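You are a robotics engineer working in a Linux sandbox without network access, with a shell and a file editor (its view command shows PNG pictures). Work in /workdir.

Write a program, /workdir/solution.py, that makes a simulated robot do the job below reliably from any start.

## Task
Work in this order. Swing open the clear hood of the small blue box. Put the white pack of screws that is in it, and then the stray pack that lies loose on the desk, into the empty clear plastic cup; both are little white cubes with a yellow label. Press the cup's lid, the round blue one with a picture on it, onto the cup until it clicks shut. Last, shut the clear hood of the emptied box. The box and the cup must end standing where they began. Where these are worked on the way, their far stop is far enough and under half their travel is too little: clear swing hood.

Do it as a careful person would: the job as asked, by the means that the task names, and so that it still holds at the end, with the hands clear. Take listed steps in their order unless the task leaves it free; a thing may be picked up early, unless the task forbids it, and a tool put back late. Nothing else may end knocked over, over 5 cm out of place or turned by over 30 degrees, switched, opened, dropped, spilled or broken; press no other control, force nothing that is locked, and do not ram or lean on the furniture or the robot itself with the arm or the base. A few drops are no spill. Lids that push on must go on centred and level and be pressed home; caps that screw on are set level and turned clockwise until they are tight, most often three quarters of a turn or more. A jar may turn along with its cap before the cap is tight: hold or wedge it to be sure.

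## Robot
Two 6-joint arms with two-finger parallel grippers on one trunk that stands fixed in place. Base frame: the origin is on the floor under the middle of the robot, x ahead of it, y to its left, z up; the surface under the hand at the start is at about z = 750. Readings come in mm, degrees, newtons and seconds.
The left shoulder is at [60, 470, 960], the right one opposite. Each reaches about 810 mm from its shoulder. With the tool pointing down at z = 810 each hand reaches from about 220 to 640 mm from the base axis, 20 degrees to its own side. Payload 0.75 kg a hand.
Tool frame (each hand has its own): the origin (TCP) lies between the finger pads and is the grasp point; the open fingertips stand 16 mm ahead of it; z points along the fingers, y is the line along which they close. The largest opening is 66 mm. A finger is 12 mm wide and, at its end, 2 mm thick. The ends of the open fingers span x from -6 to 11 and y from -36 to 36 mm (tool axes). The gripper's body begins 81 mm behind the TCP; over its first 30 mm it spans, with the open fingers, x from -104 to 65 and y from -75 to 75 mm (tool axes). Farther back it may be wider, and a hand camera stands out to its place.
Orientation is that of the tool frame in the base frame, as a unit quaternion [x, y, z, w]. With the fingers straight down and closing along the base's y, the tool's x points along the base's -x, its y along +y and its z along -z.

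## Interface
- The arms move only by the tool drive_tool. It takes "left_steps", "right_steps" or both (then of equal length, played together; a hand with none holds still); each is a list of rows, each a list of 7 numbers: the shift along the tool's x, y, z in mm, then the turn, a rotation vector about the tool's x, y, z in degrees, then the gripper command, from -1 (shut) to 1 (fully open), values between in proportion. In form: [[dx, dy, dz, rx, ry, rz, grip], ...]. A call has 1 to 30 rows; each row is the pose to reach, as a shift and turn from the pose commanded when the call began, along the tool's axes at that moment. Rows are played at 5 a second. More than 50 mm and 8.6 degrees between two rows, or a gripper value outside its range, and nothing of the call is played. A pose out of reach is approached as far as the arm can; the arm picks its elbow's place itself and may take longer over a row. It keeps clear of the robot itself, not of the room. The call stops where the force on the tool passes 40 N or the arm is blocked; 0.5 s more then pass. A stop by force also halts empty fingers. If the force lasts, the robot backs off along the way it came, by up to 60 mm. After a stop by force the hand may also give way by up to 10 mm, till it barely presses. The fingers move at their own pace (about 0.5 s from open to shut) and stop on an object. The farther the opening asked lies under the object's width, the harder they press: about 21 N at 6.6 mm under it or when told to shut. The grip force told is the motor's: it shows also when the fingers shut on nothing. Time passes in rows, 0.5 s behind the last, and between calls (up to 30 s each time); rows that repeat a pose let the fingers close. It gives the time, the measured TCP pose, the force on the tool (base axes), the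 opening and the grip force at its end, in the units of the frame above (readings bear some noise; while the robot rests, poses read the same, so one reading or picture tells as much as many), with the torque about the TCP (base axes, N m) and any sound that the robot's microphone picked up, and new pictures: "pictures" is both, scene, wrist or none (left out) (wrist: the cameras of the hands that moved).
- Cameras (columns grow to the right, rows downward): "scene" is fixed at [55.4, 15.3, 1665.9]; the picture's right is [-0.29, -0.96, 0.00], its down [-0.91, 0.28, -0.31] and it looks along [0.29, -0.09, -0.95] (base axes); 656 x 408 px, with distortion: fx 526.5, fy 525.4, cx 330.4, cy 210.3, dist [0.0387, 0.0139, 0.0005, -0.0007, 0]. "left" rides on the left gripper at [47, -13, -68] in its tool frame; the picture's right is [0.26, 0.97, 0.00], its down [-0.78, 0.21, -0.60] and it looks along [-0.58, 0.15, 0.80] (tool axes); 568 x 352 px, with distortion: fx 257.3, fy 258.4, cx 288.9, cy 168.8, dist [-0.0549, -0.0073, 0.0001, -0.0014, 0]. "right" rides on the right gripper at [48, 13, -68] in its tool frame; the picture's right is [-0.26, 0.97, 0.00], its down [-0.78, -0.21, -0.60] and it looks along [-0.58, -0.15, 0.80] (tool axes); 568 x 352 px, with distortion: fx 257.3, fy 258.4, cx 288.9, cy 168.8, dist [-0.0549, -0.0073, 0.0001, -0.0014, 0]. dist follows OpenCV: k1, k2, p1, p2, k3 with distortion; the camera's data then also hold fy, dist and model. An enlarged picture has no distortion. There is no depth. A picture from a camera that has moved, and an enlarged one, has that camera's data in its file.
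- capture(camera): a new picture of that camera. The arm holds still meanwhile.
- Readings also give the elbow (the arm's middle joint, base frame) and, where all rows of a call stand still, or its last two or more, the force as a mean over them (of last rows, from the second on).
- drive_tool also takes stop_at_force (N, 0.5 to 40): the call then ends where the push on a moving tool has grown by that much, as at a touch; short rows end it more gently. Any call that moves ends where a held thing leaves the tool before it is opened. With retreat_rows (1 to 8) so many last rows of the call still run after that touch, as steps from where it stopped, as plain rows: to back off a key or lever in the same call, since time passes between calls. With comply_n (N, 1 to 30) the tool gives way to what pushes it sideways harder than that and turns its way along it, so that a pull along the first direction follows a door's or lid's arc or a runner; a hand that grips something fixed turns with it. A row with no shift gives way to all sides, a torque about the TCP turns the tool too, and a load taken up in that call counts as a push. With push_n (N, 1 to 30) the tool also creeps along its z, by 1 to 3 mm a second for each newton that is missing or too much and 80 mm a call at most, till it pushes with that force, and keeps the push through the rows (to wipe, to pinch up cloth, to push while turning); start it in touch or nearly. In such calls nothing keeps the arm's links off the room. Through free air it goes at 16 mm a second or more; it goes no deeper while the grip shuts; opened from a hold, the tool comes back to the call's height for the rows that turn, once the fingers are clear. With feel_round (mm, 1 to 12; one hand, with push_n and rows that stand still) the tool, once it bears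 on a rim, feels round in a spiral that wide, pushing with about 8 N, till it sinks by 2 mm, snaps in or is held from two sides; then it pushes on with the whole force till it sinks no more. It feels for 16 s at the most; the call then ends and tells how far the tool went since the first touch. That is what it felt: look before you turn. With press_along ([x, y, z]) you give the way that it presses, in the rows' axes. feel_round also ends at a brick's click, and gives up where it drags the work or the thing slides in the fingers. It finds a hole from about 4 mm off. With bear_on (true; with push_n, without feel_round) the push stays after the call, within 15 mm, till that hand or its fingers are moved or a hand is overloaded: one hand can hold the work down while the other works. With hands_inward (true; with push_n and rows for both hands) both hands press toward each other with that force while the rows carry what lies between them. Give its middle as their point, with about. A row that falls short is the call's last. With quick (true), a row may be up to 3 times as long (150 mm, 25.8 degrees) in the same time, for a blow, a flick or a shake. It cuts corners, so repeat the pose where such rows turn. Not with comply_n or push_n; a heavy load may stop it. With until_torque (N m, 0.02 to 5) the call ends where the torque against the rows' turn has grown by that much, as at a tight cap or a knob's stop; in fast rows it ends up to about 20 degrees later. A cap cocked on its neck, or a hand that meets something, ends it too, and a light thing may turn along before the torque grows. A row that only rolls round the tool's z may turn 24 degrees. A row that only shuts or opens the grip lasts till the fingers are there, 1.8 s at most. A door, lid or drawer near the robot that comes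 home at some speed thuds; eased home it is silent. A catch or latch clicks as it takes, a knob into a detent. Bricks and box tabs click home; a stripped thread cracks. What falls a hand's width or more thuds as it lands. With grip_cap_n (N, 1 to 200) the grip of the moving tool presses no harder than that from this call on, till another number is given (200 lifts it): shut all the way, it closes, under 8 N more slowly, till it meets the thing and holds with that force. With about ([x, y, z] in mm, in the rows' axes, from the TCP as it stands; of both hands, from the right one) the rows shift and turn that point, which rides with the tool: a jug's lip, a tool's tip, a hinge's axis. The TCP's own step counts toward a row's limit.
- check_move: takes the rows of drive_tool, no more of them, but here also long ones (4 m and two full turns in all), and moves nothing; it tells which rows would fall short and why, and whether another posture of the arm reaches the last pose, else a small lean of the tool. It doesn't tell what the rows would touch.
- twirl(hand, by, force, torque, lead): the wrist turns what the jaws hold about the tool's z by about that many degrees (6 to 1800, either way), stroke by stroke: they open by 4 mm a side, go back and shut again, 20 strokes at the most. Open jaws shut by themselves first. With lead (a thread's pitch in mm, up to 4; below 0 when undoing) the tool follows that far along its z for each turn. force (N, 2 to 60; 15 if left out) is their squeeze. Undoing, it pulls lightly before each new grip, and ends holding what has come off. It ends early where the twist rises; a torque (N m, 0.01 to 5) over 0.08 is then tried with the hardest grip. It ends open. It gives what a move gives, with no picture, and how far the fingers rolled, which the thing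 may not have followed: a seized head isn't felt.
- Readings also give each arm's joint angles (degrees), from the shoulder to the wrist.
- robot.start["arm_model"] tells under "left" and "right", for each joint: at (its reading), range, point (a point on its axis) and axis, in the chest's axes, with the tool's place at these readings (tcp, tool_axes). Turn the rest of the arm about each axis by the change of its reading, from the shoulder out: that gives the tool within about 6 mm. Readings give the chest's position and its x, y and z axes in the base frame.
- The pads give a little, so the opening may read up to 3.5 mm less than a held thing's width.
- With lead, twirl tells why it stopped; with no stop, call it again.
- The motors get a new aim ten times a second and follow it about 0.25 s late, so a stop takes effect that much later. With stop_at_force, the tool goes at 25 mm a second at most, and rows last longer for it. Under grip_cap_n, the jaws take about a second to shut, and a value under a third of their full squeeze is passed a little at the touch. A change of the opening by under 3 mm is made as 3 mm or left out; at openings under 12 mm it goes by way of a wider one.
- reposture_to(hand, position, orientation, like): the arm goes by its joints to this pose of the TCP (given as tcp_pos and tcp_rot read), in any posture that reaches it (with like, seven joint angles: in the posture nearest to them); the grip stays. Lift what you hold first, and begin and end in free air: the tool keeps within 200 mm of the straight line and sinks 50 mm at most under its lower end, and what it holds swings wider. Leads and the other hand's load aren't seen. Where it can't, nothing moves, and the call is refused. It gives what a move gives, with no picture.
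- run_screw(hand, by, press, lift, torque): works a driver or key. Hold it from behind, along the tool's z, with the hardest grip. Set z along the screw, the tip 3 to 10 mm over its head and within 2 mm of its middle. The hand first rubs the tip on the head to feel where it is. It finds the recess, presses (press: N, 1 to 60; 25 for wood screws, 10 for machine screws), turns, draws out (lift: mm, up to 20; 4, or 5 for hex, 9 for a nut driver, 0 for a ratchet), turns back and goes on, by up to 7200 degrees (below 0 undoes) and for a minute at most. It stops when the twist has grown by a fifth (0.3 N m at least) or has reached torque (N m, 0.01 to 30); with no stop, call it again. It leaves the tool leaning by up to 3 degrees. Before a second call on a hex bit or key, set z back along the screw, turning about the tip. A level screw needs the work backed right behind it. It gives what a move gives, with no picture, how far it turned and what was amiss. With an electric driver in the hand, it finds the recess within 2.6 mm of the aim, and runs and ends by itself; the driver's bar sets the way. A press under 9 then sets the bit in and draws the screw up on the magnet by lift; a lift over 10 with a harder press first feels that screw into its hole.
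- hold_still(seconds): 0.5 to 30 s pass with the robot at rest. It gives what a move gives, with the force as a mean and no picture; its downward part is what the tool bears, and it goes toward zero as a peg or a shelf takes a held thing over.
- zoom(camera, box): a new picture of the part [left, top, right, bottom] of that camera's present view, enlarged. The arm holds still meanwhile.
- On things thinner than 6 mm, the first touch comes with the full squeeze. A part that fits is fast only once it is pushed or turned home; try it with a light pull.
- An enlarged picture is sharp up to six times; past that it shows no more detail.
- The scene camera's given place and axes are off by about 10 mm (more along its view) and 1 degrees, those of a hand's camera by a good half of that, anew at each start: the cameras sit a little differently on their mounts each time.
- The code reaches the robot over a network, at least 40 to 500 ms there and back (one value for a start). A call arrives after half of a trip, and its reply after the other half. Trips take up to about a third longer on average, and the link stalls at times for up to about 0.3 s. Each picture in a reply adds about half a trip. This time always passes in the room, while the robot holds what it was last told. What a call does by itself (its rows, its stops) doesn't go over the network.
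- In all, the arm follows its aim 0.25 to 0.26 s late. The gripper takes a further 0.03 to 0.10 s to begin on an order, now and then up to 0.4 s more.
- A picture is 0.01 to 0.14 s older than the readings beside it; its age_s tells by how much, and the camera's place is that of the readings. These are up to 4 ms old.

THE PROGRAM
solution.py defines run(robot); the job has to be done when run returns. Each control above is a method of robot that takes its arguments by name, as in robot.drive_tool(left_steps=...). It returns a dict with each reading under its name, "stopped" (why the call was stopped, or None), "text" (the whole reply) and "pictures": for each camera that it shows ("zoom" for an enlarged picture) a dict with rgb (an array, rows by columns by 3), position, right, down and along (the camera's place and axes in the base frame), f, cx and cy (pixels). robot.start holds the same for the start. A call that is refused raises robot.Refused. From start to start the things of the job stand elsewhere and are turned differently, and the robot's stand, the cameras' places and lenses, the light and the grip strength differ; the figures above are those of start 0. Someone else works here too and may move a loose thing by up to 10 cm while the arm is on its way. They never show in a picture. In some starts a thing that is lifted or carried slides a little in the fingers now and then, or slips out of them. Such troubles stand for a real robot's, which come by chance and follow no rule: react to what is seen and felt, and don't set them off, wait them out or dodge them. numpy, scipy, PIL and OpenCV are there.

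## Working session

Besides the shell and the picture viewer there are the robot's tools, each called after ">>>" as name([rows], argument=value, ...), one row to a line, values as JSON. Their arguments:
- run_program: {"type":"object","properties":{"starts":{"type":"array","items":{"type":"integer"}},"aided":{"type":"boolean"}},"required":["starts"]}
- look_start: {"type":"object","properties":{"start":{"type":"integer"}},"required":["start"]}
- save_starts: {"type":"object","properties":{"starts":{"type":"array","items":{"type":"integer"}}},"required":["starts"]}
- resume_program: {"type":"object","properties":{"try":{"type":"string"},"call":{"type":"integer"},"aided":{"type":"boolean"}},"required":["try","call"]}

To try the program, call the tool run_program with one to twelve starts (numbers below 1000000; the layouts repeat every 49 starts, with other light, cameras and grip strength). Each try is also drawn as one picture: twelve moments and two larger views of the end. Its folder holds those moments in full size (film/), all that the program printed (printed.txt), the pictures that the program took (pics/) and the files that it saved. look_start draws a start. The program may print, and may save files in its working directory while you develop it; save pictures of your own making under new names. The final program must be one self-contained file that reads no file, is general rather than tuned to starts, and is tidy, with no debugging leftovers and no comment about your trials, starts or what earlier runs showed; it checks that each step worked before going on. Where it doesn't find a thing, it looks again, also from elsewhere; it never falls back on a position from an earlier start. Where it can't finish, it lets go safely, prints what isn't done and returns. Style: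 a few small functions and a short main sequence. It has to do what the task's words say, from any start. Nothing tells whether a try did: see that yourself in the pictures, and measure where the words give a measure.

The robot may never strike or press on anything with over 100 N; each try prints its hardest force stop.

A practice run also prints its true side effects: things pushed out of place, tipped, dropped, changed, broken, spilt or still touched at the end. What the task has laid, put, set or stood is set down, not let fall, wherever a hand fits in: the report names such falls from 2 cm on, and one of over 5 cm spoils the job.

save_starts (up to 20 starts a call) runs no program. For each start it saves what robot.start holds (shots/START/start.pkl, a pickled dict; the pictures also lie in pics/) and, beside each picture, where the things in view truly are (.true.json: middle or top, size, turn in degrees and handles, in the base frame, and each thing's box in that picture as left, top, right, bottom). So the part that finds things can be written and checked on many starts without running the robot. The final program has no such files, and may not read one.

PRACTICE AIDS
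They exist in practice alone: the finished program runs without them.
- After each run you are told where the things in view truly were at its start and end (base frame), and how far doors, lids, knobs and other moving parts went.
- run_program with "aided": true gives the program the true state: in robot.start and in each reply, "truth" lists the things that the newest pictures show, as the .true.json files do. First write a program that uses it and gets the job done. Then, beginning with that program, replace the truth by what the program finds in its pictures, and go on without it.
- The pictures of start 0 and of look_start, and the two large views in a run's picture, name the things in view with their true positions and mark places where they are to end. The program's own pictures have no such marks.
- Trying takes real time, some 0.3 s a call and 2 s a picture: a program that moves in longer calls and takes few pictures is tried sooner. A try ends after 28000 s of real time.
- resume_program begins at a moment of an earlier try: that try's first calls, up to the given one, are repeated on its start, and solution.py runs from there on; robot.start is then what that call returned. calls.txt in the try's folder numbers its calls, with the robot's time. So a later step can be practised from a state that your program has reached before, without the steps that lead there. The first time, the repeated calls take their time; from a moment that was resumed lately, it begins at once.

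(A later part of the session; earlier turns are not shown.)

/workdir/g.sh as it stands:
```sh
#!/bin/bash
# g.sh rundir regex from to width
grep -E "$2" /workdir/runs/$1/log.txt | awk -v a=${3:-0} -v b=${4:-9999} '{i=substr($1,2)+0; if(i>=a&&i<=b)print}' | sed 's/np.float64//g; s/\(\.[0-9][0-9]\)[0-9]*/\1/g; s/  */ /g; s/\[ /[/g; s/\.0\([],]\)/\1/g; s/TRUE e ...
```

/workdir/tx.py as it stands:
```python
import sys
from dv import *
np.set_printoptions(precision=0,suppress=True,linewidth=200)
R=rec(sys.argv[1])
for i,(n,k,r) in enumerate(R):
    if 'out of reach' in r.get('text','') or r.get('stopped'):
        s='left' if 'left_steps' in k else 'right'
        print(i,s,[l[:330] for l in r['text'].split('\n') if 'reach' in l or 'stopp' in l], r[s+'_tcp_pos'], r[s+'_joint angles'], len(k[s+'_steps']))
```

>>> run_program(starts=[0,26,33,38,46,29], aided=true)

```text
start 0: the program ran to its end; ended at 614 s after 334 calls; force stops 1, the hardest at 40 N; side effects: none; picture: runs/023_start0/film.png
truly, at the start (base frame, mm): clear swing hood middle [418.0, 75.0, 803.0], turned to -0.0 degrees (shut 0.0, open 72.0); sealed pack of screws middle [417.0, 75.0, 765.0], turned -90.0 degrees; clear water cup middle [337.0, 113.0, 795.0], turned -92.0 degrees; sealed pack of screws middle [289.0, -217.0, 761.0], turned -124.0 degrees; blue bottle cap middle [488.0, 279.0, 1061.0], turned -50.0 degrees; large water bottle middle [488.0, 279.0, 907.0], turned -50.0 degrees; blue cup lid middle [380.0, -250.0, 863.0], turned -90.0 degrees; white talc bottle middle [380.0, -250.0, 803.0], turned -90.0 degrees; blue swing-hood box middle [429.0, 75.0, 772.0], turned -90.0 degrees; loudspeaker module middle [484.0, -168.0, 755.0], turned -87.0 degrees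; white phone battery middle [533.0, -146.0, 755.0], turned -87.0 degrees; red precision screwdriver middle [559.0, -46.0, 754.0], turned -131.0 degrees; opened grey phone middle [547.0, -145.0, 753.0], turned -87.0 degrees; steel wristwatch middle [682.0, 62.0, 899.0], turned -62.0 degrees; used tissue wad middle [546.0, -201.0, 753.0]; black main board middle [596.0, -142.0, 755.0], turned -87.0 degrees
truly, at the end (base frame, mm): clear swing hood middle [415.0, 75.0, 803.0], turned to -0.0 degrees (shut 0.0, open 72.0); clear water cup middle [341.0, 111.0, 795.0], turned -86.0 degrees; blue bottle cap middle [488.0, 279.0, 1061.0], turned -50.0 degrees; large water bottle middle [488.0, 279.0, 907.0], turned -50.0 degrees; black head mount plate middle [474.0, -495.0, 758.0], turned -86.0 degrees; short side strap middle [472.0, -459.0, 757.0]; blue cup lid middle [341.0, 111.0, 840.0], turned -50.0 degrees; black head strap middle [518.0, -497.0, 759.0]; light blue taped cable middle [486.0, -653.0, 713.0]; white talc bottle cap middle [380.0, -250.0, 855.0], turned -90.0 degrees; white talc bottle middle [380.0, -250.0, 803.0], turned -90.0 degrees
truly, parts that move: clear swing hood turns from 0 (shut) to 72 (open) degrees: -0 at the start, -0 to 72 on the way, -0 at the end; watch bracelet end turns from 0 (shut) to 100 (open) degrees: -0 at the start, -0 to -0 on the way, -0 at the end; warmer switch slides from 0 (shut) to 16 (open) mm: -0 at the start, -0 to -0 on the way, -0 at the end; black phone power key slides from 0 (shut) to 1 (open) mm: -0 at the start, -0 to -0 on the way, -0 at the end
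Trouble: the left arm was stopped: stopped in row 2 (left hand): the force on the tool passed its limit at 40 N (the readings are from after the stop); the commanded pose is now the measured one
Done.

start 26: the program ran to its end; ended at 819 s after 437 calls; force stops 0; side effects: none; picture: runs/023_start26/film.png
truly, at the start (base frame, mm): clear swing hood middle [518.0, 125.0, 803.0], turned to -0.0 degrees (shut 0.0, open 72.0); sealed pack of screws middle [517.0, 125.0, 765.0], turned -90.0 degrees; clear water cup middle [405.0, 125.0, 795.0], turned 8.0 degrees; sealed pack of screws middle [253.0, -131.0, 761.0], turned -104.0 degrees; blue cup lid middle [480.0, -200.0, 863.0], turned -90.0 degrees; large water bottle middle [588.0, 329.0, 907.0], turned -50.0 degrees; white talc bottle middle [480.0, -200.0, 803.0], turned -90.0 degrees; blue swing-hood box middle [529.0, 125.0, 772.0], turned -90.0 degrees; loudspeaker module middle [584.0, -118.0, 755.0], turned -87.0 degrees; white phone battery middle [633.0, -96.0, 755.0], turned -87.0 degrees; opened grey phone middle [647.0, -95.0, 753.0], turned -87.0 degrees; red precision screwdriver middle [659.0, 4.0, 754.0], turned -131.0 degrees; used tissue wad middle [646.0, -151.0, 753.0]; black main board middle [696.0, -92.0, 755.0], turned -87.0 degrees
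truly, at the end (base frame, mm): clear swing hood middle [531.0, 122.0, 797.0], turned to 72.0 degrees (shut 0.0, open 72.0); sealed pack of screws middle [406.0, 119.0, 780.0], turned -27.0 degrees; clear water cup middle [405.0, 118.0, 795.0], turned 12.0 degrees; large water bottle middle [588.0, 329.0, 907.0], turned -50.0 degrees; blue cup lid middle [405.0, 118.0, 840.0], turned -60.0 degrees; black head mount plate middle [574.0, -445.0, 758.0], turned -86.0 degrees; light blue taped cable middle [586.0, -603.0, 713.0]
truly, parts that move: clear swing hood turns from 0 (shut) to 72 (open) degrees: -0 at the start, -0 to 72 on the way, 72 at the end; watch bracelet end turns from 0 (shut) to 100 (open) degrees: -0 at the start, -0 to -0 on the way, -0 at the end
Trouble: there is no way to the hood
Trouble: there is no way to the hood
Trouble: there is no way to the hood
Trouble: there is no way to the hood
Trouble: there is no way to the hood
Trouble: there is no way to the hood
Not done: shut the hood

start 33: the program ran to its end; ended at 852 s after 406 calls; force stops 0; side effects: none; picture: runs/023_start33/film.png
truly, at the start (base frame, mm): clear swing hood middle [518.0, 125.0, 803.0], turned to -0.0 degrees (shut 0.0, open 72.0); sealed pack of screws middle [517.0, 125.0, 765.0], turned -90.0 degrees; clear water cup middle [407.0, 31.0, 795.0], turned -165.0 degrees; sealed pack of screws middle [317.0, -154.0, 761.0], turned 102.0 degrees; blue cup lid middle [480.0, -200.0, 863.0], turned -90.0 degrees; white talc bottle middle [480.0, -200.0, 803.0], turned -90.0 degrees; blue bottle cap middle [588.0, 329.0, 1061.0], turned -50.0 degrees; large water bottle middle [588.0, 329.0, 907.0], turned -50.0 degrees; loudspeaker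 module middle [584.0, -118.0, 755.0], turned -87.0 degrees; blue swing-hood box middle [529.0, 125.0, 772.0], turned -90.0 degrees; white phone battery middle [633.0, -96.0, 755.0], turned -87.0 degrees; opened grey phone middle [647.0, -95.0, 753.0], turned -87.0 degrees; used tissue wad middle [646.0, -151.0, 753.0]; red precision screwdriver middle [659.0, 4.0, 754.0], turned -131.0 degrees; black main board middle [696.0, -92.0, 755.0], turned -87.0 degrees; green main board middle [666.0, -250.0, 755.0], turned 112.0 degrees
truly, at the end (base frame, mm): clear swing hood middle [515.0, 124.0, 803.0], turned to -0.0 degrees (shut 0.0, open 72.0); sealed pack of screws middle [329.0, 45.0, 781.0], turned 148.0 degrees; clear water cup middle [329.0, 46.0, 795.0], turned -162.0 degrees; sealed pack of screws middle [330.0, 43.0, 803.0], turned 133.0 degrees; large water bottle middle [588.0, 329.0, 907.0], turned -50.0 degrees; black head mount plate middle [574.0, -445.0, 758.0], turned -86.0 degrees; light blue taped cable middle [586.0, -603.0, 713.0]; blue cup lid middle [329.0, 46.0, 840.0], turned -60.0 degrees; short side strap middle [572.0, -409.0, 757.0]
truly, parts that move: clear swing hood turns from 0 (shut) to 72 (open) degrees: -0 at the start, -0 to 72 on the way, -0 at the end; watch bracelet end turns from 0 (shut) to 100 (open) degrees: -0 at the start, -0 to -0 on the way, -0 at the end
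Trouble: the lid is not to be seen
Trouble: the lid is not to be seen
Trouble: the lid is not to be seen
Trouble: the cup is not where it was
Trouble: the lid is not to be seen
Done.

start 38: the program ran to its end; ended at 1045 s after 554 calls; force stops 0; side effects: none; picture: runs/023_start38/film.png
truly, at the start (base frame, mm): clear swing hood middle [518.0, 125.0, 803.0], turned to -0.0 degrees (shut 0.0, open 72.0); sealed pack of screws middle [517.0, 125.0, 765.0], turned -90.0 degrees; clear water cup middle [398.0, 132.0, 795.0], turned -132.0 degrees; sealed pack of screws middle [434.0, -133.0, 761.0], turned 80.0 degrees; blue cup lid middle [480.0, -200.0, 863.0], turned -90.0 degrees; blue bottle cap middle [588.0, 329.0, 1061.0], turned -50.0 degrees; white talc bottle middle [480.0, -200.0, 803.0], turned -90.0 degrees; large water bottle middle [588.0, 329.0, 907.0], turned -50.0 degrees; blue swing-hood box middle [529.0, 125.0, 772.0], turned -90.0 degrees; loudspeaker module middle [584.0, -118.0, 755.0], turned -87.0 degrees
truly, at the end (base frame, mm): clear swing hood middle [527.0, 129.0, 797.0], turned to 72.0 degrees (shut 0.0, open 72.0); clear water cup middle [409.0, 135.0, 795.0], turned -79.0 degrees; blue bottle cap middle [588.0, 329.0, 1061.0], turned -50.0 degrees; large water bottle middle [588.0, 329.0, 907.0], turned -50.0 degrees; blue cup lid middle [409.0, 135.0, 840.0], turned -76.0 degrees; black head mount plate middle [574.0, -445.0, 758.0], turned -86.0 degrees
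truly, parts that move: clear swing hood turns from 0 (shut) to 72 (open) degrees: -0 at the start, -0 to 72 on the way, 72 at the end; watch bracelet end turns from 0 (shut) to 100 (open) degrees: -0 at the start, -0 to -0 on the way, -0 at the end; black phone power key slides from 0 (shut) to 1 (open) mm: -0 at the start, -0 to -0 on the way, -0 at the end
Trouble: the cup is not in the fingers
Trouble: the cup is not where it was set
Trouble: the right arm does not reach that far
Trouble: the right arm does not reach that far
Trouble: there is no way to the hood
Trouble: there is no way to the hood
Trouble: there is no way to the hood
Trouble: there is no way to the hood
Trouble: there is no way to the hood
Trouble: there is no way to the hood
Not done: shut the hood

start 46: the program ran to its end; ended at 780 s after 405 calls; force stops 0; side effects: hood box tipped; hood box was pushed out of place; hood box lid is still touched; picture: runs/023_start46/film.png
truly, at the start (base frame, mm): clear swing hood middle [418.0, 125.0, 803.0], turned to -0.0 degrees (shut 0.0, open 72.0); sealed pack of screws middle [417.0, 125.0, 765.0], turned -90.0 degrees; clear water cup middle [293.0, 18.0, 795.0], turned 40.0 degrees; sealed pack of screws middle [369.0, -142.0, 761.0], turned 100.0 degrees; blue cup lid middle [380.0, -200.0, 863.0], turned -90.0 degrees; blue bottle cap middle [488.0, 329.0, 1061.0], turned -50.0 degrees; white talc bottle middle [380.0, -200.0, 803.0], turned -90.0 degrees; loudspeaker module middle [484.0, -118.0, 755.0], turned -87.0 degrees; large water bottle middle [488.0, 329.0, 907.0], turned -50.0 degrees; white phone battery middle [533.0, -96.0, 755.0], turned -87.0 degrees; used tissue wad middle [546.0, -151.0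, 753.0]; opened grey phone middle [547.0, -95.0, 753.0], turned -87.0 degrees; blue swing-hood box middle [429.0, 125.0, 772.0], turned -90.0 degrees; black main board middle [596.0, -92.0, 755.0], turned -87.0 degrees; green main board middle [566.0, -250.0, 755.0], turned 112.0 degrees; orange precision screwdriver middle [600.0, -190.0, 754.0], turned 108.0 degrees
truly, at the end (base frame, mm): clear swing hood middle [252.0, 452.0, 1022.0], turned to 0.0 degrees (shut 0.0, open 72.0); clear water cup middle [298.0, 22.0, 795.0], turned 40.0 degrees; blue swing-hood box middle [244.0, 443.0, 991.0], turned -6.0 degrees; blue bottle cap middle [488.0, 329.0, 1061.0], turned -50.0 degrees; large water bottle middle [488.0, 329.0, 907.0], turned -50.0 degrees; black head mount plate middle [474.0, -445.0, 758.0], turned -86.0 degrees; light blue taped cable middle [486.0, -603.0, 713.0]; short side strap middle [472.0, -409.0, 757.0]; black head strap middle [518.0, -447.0, 759.0]
truly, parts that move: clear swing hood turns from 0 (shut) to 72 (open) degrees: -0 at the start, -0 to 72 on the way, 0 at the end; watch bracelet end turns from 0 (shut) to 100 (open) degrees: -0 at the start, -0 to -0 on the way, -0 at the end; warmer switch slides from 0 (shut) to 16 (open) mm: -0 at the start, -0 to -0 on the way, -0 at the end
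Trouble: the box is not where it was
Trouble: there is no way to the hood
Trouble: there is no way to the hood
Trouble: there is no way to the hood
Trouble: there is no way to the hood
Trouble: there is no way to the hood
Not done: shut the hood

start 29: the program ran to its end; ended at 489 s after 249 calls; force stops 0; side effects: none; picture: runs/023_start29/film.png
truly, at the start (base frame, mm): clear swing hood middle [518.0, 125.0, 803.0], turned to -0.0 degrees (shut 0.0, open 72.0); sealed pack of screws middle [517.0, 125.0, 765.0], turned -90.0 degrees; clear water cup middle [437.0, -28.0, 795.0], turned 163.0 degrees; sealed pack of screws middle [438.0, -252.0, 761.0], turned -149.0 degrees; blue cup lid middle [480.0, -200.0, 863.0], turned -90.0 degrees; white talc bottle middle [480.0, -200.0, 803.0], turned -90.0 degrees; blue bottle cap middle [588.0, 329.0, 1061.0], turned -50.0 degrees; loudspeaker module middle [584.0, -118.0, 755.0], turned -87.0 degrees; large water bottle middle [588.0, 329.0, 907.0], turned -50.0 degrees; used tissue wad middle [646.0, -151.0, 753.0]; white phone battery middle [633.0, -96.0, 755.0], turned -87.0 degrees; short side strap middle [572.0, -409.0, 757.0]; blue swing-hood box middle [529.0, 125.0, 772.0], turned -90.0 degrees; opened grey phone middle [647.0, -95.0, 753.0], turned -87.0 degrees; green main board middle [666.0, -250.0, 755.0], turned 112.0 degrees; black main board middle [697.0, -92.0, 755.0], turned -87.0 degrees
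truly, at the end (base frame, mm): clear swing hood middle [518.0, 128.0, 803.0], turned to -0.0 degrees (shut 0.0, open 72.0); clear water cup middle [438.0, -29.0, 795.0], turned 157.0 degrees; large water bottle middle [588.0, 329.0, 907.0], turned -50.0 degrees
truly, parts that move: clear swing hood turns from 0 (shut) to 72 (open) degrees: -0 at the start, -0 to 72 on the way, -0 at the end; watch bracelet end turns from 0 (shut) to 100 (open) degrees: -0 at the start, -0 to -0 on the way, -0 at the end
Done.
```

```bash
cd /workdir; echo == 46; ./g.sh 023_start46 "twist|roll|TROUBLE|SOUND|sight box" 280 9999 120 | head -24; echo == 0;  ./g.sh 023_start0 "twist|roll|TROUBLE|SOUND|STOP" 0 9999 120 | tail -22; python tx.py 023_start0; echo == 33; ./g.sh 023_start33 "survey|TROUBLE" 0 9999 120 | head -24
```

```text
== 46
[281] twist 20.0 [0.1 -1. 3.6] [-9.7 9.3 19.9] [('hood', 17.1, [433, 116, 788])]
[282] twist 23.4 [-0.7 -0.7 3.8] [12. -11.7 8. ] [('hood', 13.8, [433, 117, 788])]
[283] twist 26.8 [0.1 -2. 3.7] [1.9 -4. 23.1] [('hood', 10.4, [434, 116, 788])]
[284] twist 30.19 [-0.2 -3.2 3. ] [-0.2 -5.4 18.5] [('hood', 6.9, [435, 116, 788])]
[285] twist 33.59 [-1.8 -3.1 2.1] [0. -2.9 14.7] [('hood', 3.6, [436, 116, 788])]
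[286] twist 36.99 [-3.1 -2.2 1.3] [1.4 -0.2 15.2] [('hood', 3.9, [436, 116, 788])]
[287] twist 40.39 [-4.1 -2.1 0.7] [0.3 0. 19.3] [('hood', 3.5, [436, 116, 789])]
[291] left sight box [421.4 111.8 759.1] [0.6 0.2 -0.5] [6.8] 0.65
[295] twist 20.0 [0.5 -1.5 3.4] [10.9 -12. 25.9] [('hood', 15.7, [426, 123, 788])]
[296] twist 23.29 [-1.1 -1.1 3.7] [12.3 -12.8 13.6] [('hood', 12.1, [425, 124, 788])]
[297] twist 26.59 [-1.5 -2.1 3.2] [2.4 -4.9 28.4] [('hood', 9, [425, 123, 788])]
[298] twist 29.88 [-2.3 -3.3 2.5] [-1.7 -3.9 23.2] [('hood', 5.7, [426, 123, 788])]
[299] twist 33.18 [-3.6 -2.4 1.9] [0.6 -1.1 17.5] [('hood', 2.4, [426, 124, 788])]
[300] SOUND heard: click
[300] twist 36.47 [-5. -1.4 0.6] [0.9 0.5 20.1] [('hood', -0, [426, 124, 788])]
[304] left sight box [410.8 133.7 757.7] [2.4 1.2 -3.3] [13.1] 0.19
[304] TROUBLE the box is not where it was [('hood', -0, [381, 158, 852]), ('screws', [298, 21, 781], 5), ('cup', [298, 2
[317] TROUBLE there is no way to the hood [('hood', 0, [242, 445, 1007]), ('cup', [298, 22, 795], 0)]
[326] TROUBLE there is no way to the hood [('hood', 0, [244, 445, 1008]), ('cup', [298, 22, 795], 0)]
[361] TROUBLE there is no way to the hood [('hood', 0, [246, 445, 1009]), ('cup', [298, 22, 795], 0)]
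[370] TROUBLE there is no way to the hood [('hood', 0, [246, 445, 1009]), ('cup', [298, 22, 795], 0)]
[405] TROUBLE there is no way to the hood [('hood', 0, [248, 447, 1007]), ('cup', [298, 22, 795], 0)]
== 0
[69] STOPPED stopped in row 2 (left hand): the force on the tool passed its limit at 40 N (the readings are from after t
[69] TROUBLE the left arm was stopped: stopped in row 2 (left hand): the force on the tool passed its limit at 40 N (the
[109] roll 51 [-3.9 -0.6 -2.4] [-11.3 14.7 4.3] [('hood', 72, [408, 76, 788])]
[118] roll 14.49 [-0.7 -2.6 0.3] [-11.6 14. 6.5] [('hood', 72, [412, 72, 788])]
[243] SOUND heard: snap
[283] roll -50 [0.7 0.5 -9.6] [15.6 -19.1 -3.3] [('hood', 29.5, [423, 72, 788])]
[292] roll -35.28 [3.4 0.2 -5.5] [15.5 -19.7 -3.4] [('hood', 5.6, [427, 71, 788])]
[302] twist 0.0 [0.3 1.3 -1.1] [-3.2 6.5 14.7] [('hood', 9, [427, 71, 788])]
[303] twist 3.38 [0.2 1.1 -0.6] [19. -20.5 7.9] [('hood', 5.7, [427, 71, 788])]
[304] twist 6.76 [-0.6 0.9 -0.1] [17.4 -19.1 7.8] [('hood', 4.3, [426, 71, 789])]
[305] twist 10.15 [-0.5 1.1 -1.1] [15.1 -19.1 6.8] [('hood', 4.4, [426, 71, 788])]
[306] twist 13.53 [-1.1 1.1 -1. ] [14.3 -17.9 8. ] [('hood', 4, [425, 71, 789])]
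[307] twist 16.91 [-2. 1.2 -0.3] [10.9 -15.5 7.1] [('hood', 4.1, [424, 72, 789])]
[308] twist 20.29 [-2.5 0.8 0.1] [10.5 -16. 8.5] [('hood', 3.8, [424, 72, 790])]
[318] twist 10.0 [-1.9 1.5 -1.9] [4.8 -6.5 21.8] [('hood', 17.6, [419, 76, 788])]
[319] twist 13.03 [-2.1 1.9 -1.8] [14.9 -19.2 10.8] [('hood', 14.7, [419, 76, 788])]
[320] twist 16.05 [-2.3 1.9 -1.6] [13.5 -18.4 10.9] [('hood', 11.4, [419, 76, 788])]
[321] twist 19.08 [-2.5 1.6 -1.6] [10.7 -17.7 12.4] [('hood', 8.4, [419, 76, 788])]
[322] twist 22.11 [-2.5 1.5 -1.7] [10. -16.5 12.2] [('hood', 5.3, [419, 76, 788])]
[323] twist 25.14 [-2.4 1.8 -1.4] [9.3 -16.3 11.3] [('hood', 2.2, [419, 76, 788])]
[324] SOUND heard: click
[324] twist 28.16 [-3.2 1.5 -1.2] [8.5 -16.5 11.1] [('hood', -0, [418, 76, 788])]
69 left ['stopped in row 2 (left hand): the force on the tool passed its limit at 40 N (the readings are from after the stop); the commanded pose is now the measured one'] [409.2, 71.0, 819.1] [54.6, 37.5, 0.0, 83.5, -20.9, 48.7, -20.6] 2
== 33
[15] survey box 758.0 [509.2 122.6 757.2] [12.5 17.6 18.4 19.9 62.5 62.6] e [-12.8 -2.4] -0.0
[15] survey lid 757.0 [557.9 -443.8 757. ] [15.1 15.2 15.3 15.3 18.1 19.1] e [77.9 -243.8] 
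[15] TROUBLE the lid is not to be seen [('hood', -0, [522, 125, 788]), ('screws', [517, 125, 765], 0), ('cup', [407, 31,
[24] survey box 758.0 [509.2 122.6 757.3] [13.9 17. 17.9 19.8 62.2 62.5] e [-12.8 -2.4] -0.0
[24] survey lid 757.0 [557.9 -444. 756.8] [15.1 15.2 15.4 15.5 17.7 19.6] e [77.9 -244. ] 
[24] TROUBLE the lid is not to be seen [('hood', -0, [522, 125, 788]), ('screws', [517, 125, 765], 0), ('cup', [407, 31,
[33] survey box 758.0 [509.2 122.6 757.3] [12.7 17.6 18.5 19.7 62.5 62.6] e [-12.8 -2.4] -0.0
[33] survey lid 757.0 [557.9 -443.9 757. ] [15.2 15.2 15.3 15.5 18.4 20. ] e [77.9 -243.9] 
[33] TROUBLE the lid is not to be seen [('hood', -0, [522, 125, 788]), ('screws', [517, 125, 765], 0), ('cup', [407, 31,
[65] survey box 758.0 [519. 105.2 758. ] [18.8 19. 19.1 29.7 55.2 60. ] e [-3. -19.8] -0.0
[65] survey lid 866.0 [482.2 -194.1 867.3] [25.6 27.1 28.3 33.3 33.6 86.3] e [2.2 5.9] 
[65] survey cup 839.5 [396.3 13.8 839.8] [42.1 43.7 47.9 52.2 56.1 62.1] e [-10.7 -17.2] 
[65] survey stray 771.5 [319.9 -143.4 772.9] [56.6 59.5 65.4 81.4 81.6 82.3] e [2.9 10.6] 
[87] TROUBLE the cup is not where it was [('hood', -0, [522, 125, 788]), ('screws', [517, 125, 765], 0), ('cup', [329, 4
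[100] survey box 758.0 [509.2 122.6 757.2] [13.1 17.6 18.5 20.4 62.3 62.6] e [-12.8 -2.4] -0.0
[100] survey lid 866.0 [472.6 -200.7 866. ] [15.1 15.1 15.2 15.3 18.2 19.5] e [-7.4 -0.7] 
[100] TROUBLE the lid is not to be seen [('hood', -0, [522, 125, 788]), ('screws', [517, 125, 765], 0), ('cup', [329, 44
[132] survey box 758.0 [522.7 123.3 758.6] [19. 19.9 29.2 33.5 60.6 61. ] e [0.7 -1.7] -0.0
[132] survey lid 866.0 [473.2 -199.1 864.7] [26.2 28.9 29. 30. 31.6 85.8] e [-6.8 0.9] 
[132] survey cup 839.5 [326. 42.4 839.1] [30.3 40.2 41.1 43.5 57.5 57.9] e [-3. -1.6] 
[132] survey stray 771.5 [308.3 -154.2 772.4] [53.7 64.6 78.4 79.7 80. 82.6] e [-8.7 -0.2] 
```

View /workdir/runs/023_start33/film.png

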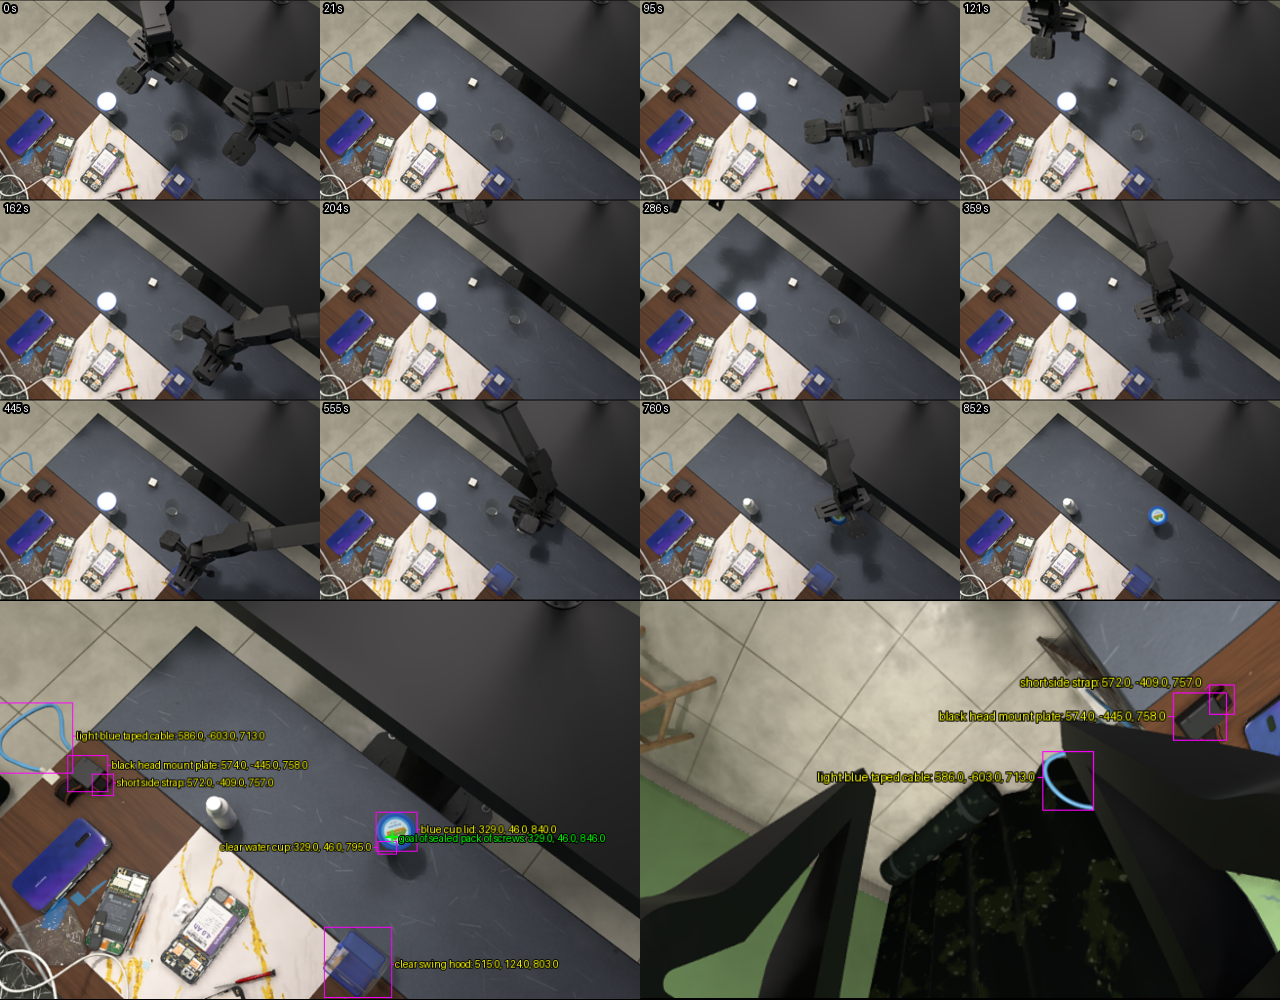

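```bash
cd /workdir && wc -l src/*.py && cat src/a_arm.py
```

```text
  217 src/a_arm.py
  153 src/b_see.py
   90 src/c_things.py
  121 src/d_hand.py
   35 src/dev.py
  590 src/e_job.py
  106 src/old_b_see.py
  314 src/old_e_job.py
   24 src/x_util.py
 1650 total
import re
from collections import namedtuple
from contextlib import suppress
from copy import copy
from itertools import product

import cv2
import numpy as np
from scipy.ndimage import gaussian_filter
from scipy.optimize import least_squares
from scipy.spatial.transform import Rotation

DESK = 750.0
MOUNT = (168.0, 835.0)      # front and top of the stand that the arms are fixed to
CRUISE = DESK + 180         # height of the TCP on its way over the things
UP = np.array([0.0, 0.0, 1.0])
TIP = np.array([3.2, 0.0, 16.0])    # between the fingertips, in the tool's axes
OPEN = 66.0
SPAN = (565.0, 585.0)       # from shoulder to wrist: at ease, and at the most
JOINTS = [0, 1, 3, 4, 5, 6]
# Degrees by which each joint trails its command, going up and going down.
FRICTION = {1: np.array([.12, .6, .45, .15, .15, .15]), -1: -np.array([.12, 1.35, .45, .15, .25, .15])}
PLAY = np.array([0.8, 0.7, 1.0, 2.2, 1.8, 3.5])     # degrees by which the joints may be off their readings
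STIFFNESS = 80.0            # of a joint: N mm of work per degree, for each degree that it is held back


class Trouble(Exception):
    """A step could not be done."""


def must(value, complaint):
    if value is None or np.isscalar(value) and not value:
        raise Trouble(complaint)
    return value


def vec(*values):
    return np.array(values, float)


def unit(v):
    return v / np.linalg.norm(v, axis=-1, keepdims=True)


def apart(a, b):
    """Distance seen from above."""
    return np.linalg.norm(np.asarray(a)[..., :2] - np.asarray(b)[..., :2], axis=-1)


def at_height(point, z):
    return vec(point[0], point[1], z)


def heading(direction):
    return np.degrees(np.arctan2(direction[1], direction[0]))


def turn(rotvec):
    return cv2.Rodrigues(np.radians(vec(*rotvec)))[0]


def turn_of(matrix):
    return Rotation.from_matrix(matrix).as_rotvec(degrees=True)


def attitude(yaw, pitch=0.0):
    """Tool axes with the camera looking toward yaw and the fingers down, then leant that way by pitch."""
    return turn([0, 0, yaw]) @ turn([0, -pitch, 0]) @ np.diag([-1.0, 1, -1])


def easing(steps):
    """Parts of a way, none longer than one of so many steps, slowing toward the end."""
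    return 1 - np.linspace(1, 0, int(1.3 * steps) + 2)[1:] ** 1.3


# ---------------------------------------------------------------- arms

class Arm:
    """Moves one soft arm, leading each joint by its friction.

    reading and aim are poses as the motors know them. The joints are truly off by offsets,
    which gives the tool's true pose, pos and rot.
    """

    def __init__(self, robot, side):
        self.robot, self.side = robot, side
        self.model = robot.start["arm_model"][side]
        self.chest = vec(*robot.start["chest position"])
        self.shoulder = self.chest + self.model["point"][1]
        self.wrist = np.array(self.model["tool_axes"]) @ (vec(*self.model["point"][5]) - self.model["tcp"])
        self.lead, self.offsets, self.opening, self.clicked = dict(FRICTION), np.zeros(6), OPEN, False
        self.read(robot.start)
        self.aim = self.reading

    def read(self, reply):
        self.reply, self.width = reply, reply[self.side + "_width"]
        self.reading = vec(*reply[self.side + "_tcp_pos"]), Rotation.from_quat(reply[self.side + "_tcp_rot"]).as_matrix()
        self.joints = self.inverse(*self.reading, vec(*reply[self.side + "_joint angles"])[JOINTS])[0]
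        self.clicked |= bool(re.search("heard:.*(click|snap)", reply["text"]))
        self.locate()

    def locate(self):
        self.pos, self.rot, self.jacobian = self.forward(self.joints + self.offsets)

    def forward(self, joints):
        """Tool pose and Jacobian (mm and degrees per degree) at these joint angles."""
        rot, shift, axes, points = np.eye(3), self.chest, [], []
        for j, angle in zip(JOINTS, joints):
            axis, point = unit(vec(*self.model["axis"][j])), vec(*self.model["point"][j])
            axes.append(rot @ axis)
            points.append(rot @ point + shift)
            step = turn(axis * (angle - self.model["at"][j]))
            shift, rot = shift + rot @ (point - step @ point), rot @ step
        pos = rot @ self.model["tcp"] + shift
        jacobian = np.c_[np.radians(np.cross(axes, pos - points)), axes].T
        return pos, rot @ np.transpose(self.model["tool_axes"]), jacobian

    def inverse(self, pos, rot, joints=None):
        """Joint angles for a pose, the Jacobian there, and by how much they miss it."""
        joints = vec(*self.model["at"])[JOINTS] if joints is None else joints
        for _ in range(40):
            now, axes, jacobian = self.forward(joints)
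            miss = np.r_[pos - now, turn_of(rot @ axes.T)]
            if np.linalg.norm(miss) < 0.02:
                break
            step = np.linalg.solve(jacobian.T @ jacobian + 1e-3 * np.eye(6), jacobian.T @ miss)
            joints = np.clip(joints + step / max(1, np.abs(step).max() / 15),
                             *np.array(self.model["range"])[JOINTS].T)
        return joints, jacobian, np.linalg.norm(miss)

    def reaches(self, pos, rot, span=SPAN[-1]):
        """Is the pose within reach, with the elbow and the wrist well bent?"""
        if np.linalg.norm(pos + rot @ self.wrist - self.shoulder) > span:
            return False
        joints, _, miss = self.inverse(pos, rot)
        return miss < 0.5 and 20 < joints[4] < 118 and abs(joints[5]) < 162

    def drawn_in(self, pos, rot):
        """A place brought toward the shoulder till the arm is at ease; stretched, it reads false forces."""
        arm = pos + rot @ self.wrist - self.shoulder
        excess = np.linalg.norm(arm[:2]) - np.sqrt(SPAN[0] ** 2 - arm[2] ** 2)
        return pos - max(excess, 0) * unit(at_height(arm, 0))

    def bearing(self, point):
        return heading(point - self.shoulder)

    def send(self, poses, **options):
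        """Command these poses, with one more wherever two lie too far apart for a row."""
        steps = []
        for (before, axes), (pos, rot) in zip([self.aim] + poses, poses):
            twist = turn_of(rot @ axes.T)
            if np.linalg.norm(pos - before) > 48 or np.linalg.norm(twist) > 8.3:
                steps.append(((before + pos) / 2, turn(twist / 2) @ axes))
            steps.append((pos, rot))
        for first in range(0, len(steps), 30):
            part, (pos, rot) = steps[first:first + 30], self.aim
            rows = [[*(rot.T @ (p - pos)), *turn_of(rot.T @ r), self.opening / 33 - 1] for p, r in part]
            self.read(self.robot.drive_tool(**{self.side + "_steps": np.array(rows).tolist()}, **options))
            self.aim = part[-1]
            if self.reply["stopped"]:
                self.aim = self.reading
                raise Trouble(f"the {self.side} arm was stopped: {self.reply['stopped']}")
            if "out of reach" in self.reply["text"]:
                self.aim = self.reading
                raise Trouble(f"the {self.side} arm fell short")

    def lag(self):
        """How far each joint trails its command."""
        return self.inverse(*self.aim, self.joints)[0] - self.joints

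    def follow(self, poses, push=None, **options):
        """Pass through the poses, bearing down with push newtons; in free air, learn the joints' friction."""
        joints = mark = self.joints + self.offsets
        lead, run, commands = np.clip(self.lag(), -2.5, 2.5), np.zeros(6), []
        for pos, rot in poses:
            joints, jacobian, miss = self.inverse(pos, rot, joints)
            must(miss < 10, f"the {self.side} arm does not reach that far")
            change = np.where(np.abs(joints - mark) > 0.06, joints - mark, 0)
            run, mark = np.where(run * change < 0, change, run + change), mark + change
            strain = -(push or 0) * jacobian[2] / STIFFNESS
            if push is not None:
                lead = np.where(run == 0, 0, lead)
            for way in (1, -1):
                lead = np.where(np.where(change == 0, strain, change) * way > 0.05, self.lead[way], lead)
            commands.append(self.forward(joints - self.offsets + lead + strain)[:2])
        self.send(commands + commands[-1:], **options)
        if push is None:
            for way in (1, -1):
                lag = np.clip(self.lag(), FRICTION[way] - 0.6, FRICTION[way] + 0.6)
                self.lead[way] = np.where(run * way > 0, 0.4 * self.lead[way] + 0.6 * lag, self.lead[way])

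    def swing(self, pos, rot, **options):
        """Go to a pose with all joints turning evenly, which keeps the whole way within reach."""
        start, poses = self.joints + self.offsets, []
        change = self.inverse(pos, rot)[0] - start
        for part in easing(max(np.linalg.norm(change) / 5.5, np.linalg.norm(pos - self.pos) / 30)):
            point, axes, _ = self.forward(start + part * change)
            poses.append((at_height(point, max(point[2], min(self.pos[2], pos[2]) - 5)), axes))
        self.follow(poses, **options)
        log(self.side, 'swing', pos, 'err', self.pos - pos, 'low', min(p[2] for p, _ in poses)) #DBG

    def move(self, pos, rot=None, step=20, within=np.inf):
        """Go straight to a pose, and correct till the reading is within so many mm of it."""
        rot = self.rot if rot is None else rot
        for _ in range(4):
            shift, twist = pos - self.pos, turn_of(rot @ self.rot.T)
            parts = easing(max(np.linalg.norm(shift) / step, np.linalg.norm(twist) / 5))
            self.follow([(self.pos + shift * part, turn(twist * part) @ self.rot) for part in parts])
            log(self.side, 'move', pos, 'err', self.pos - pos, turn_of(self.rot @ rot.T), 'F', vec(*self.reply[self.side + '_contact_force']), 'w', self.width) #DBG
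            if np.linalg.norm(self.pos - pos) < within:
                break

    def grip(self, opening, force=200):
        self.opening = opening
        self.send([self.aim] * (4 if force == 200 else 9), grip_cap_n=force)
        log(self.side, 'grip', opening, force, '->', self.width, self.reply[self.side + '_gripper_force']) #DBG
        return self.width
```

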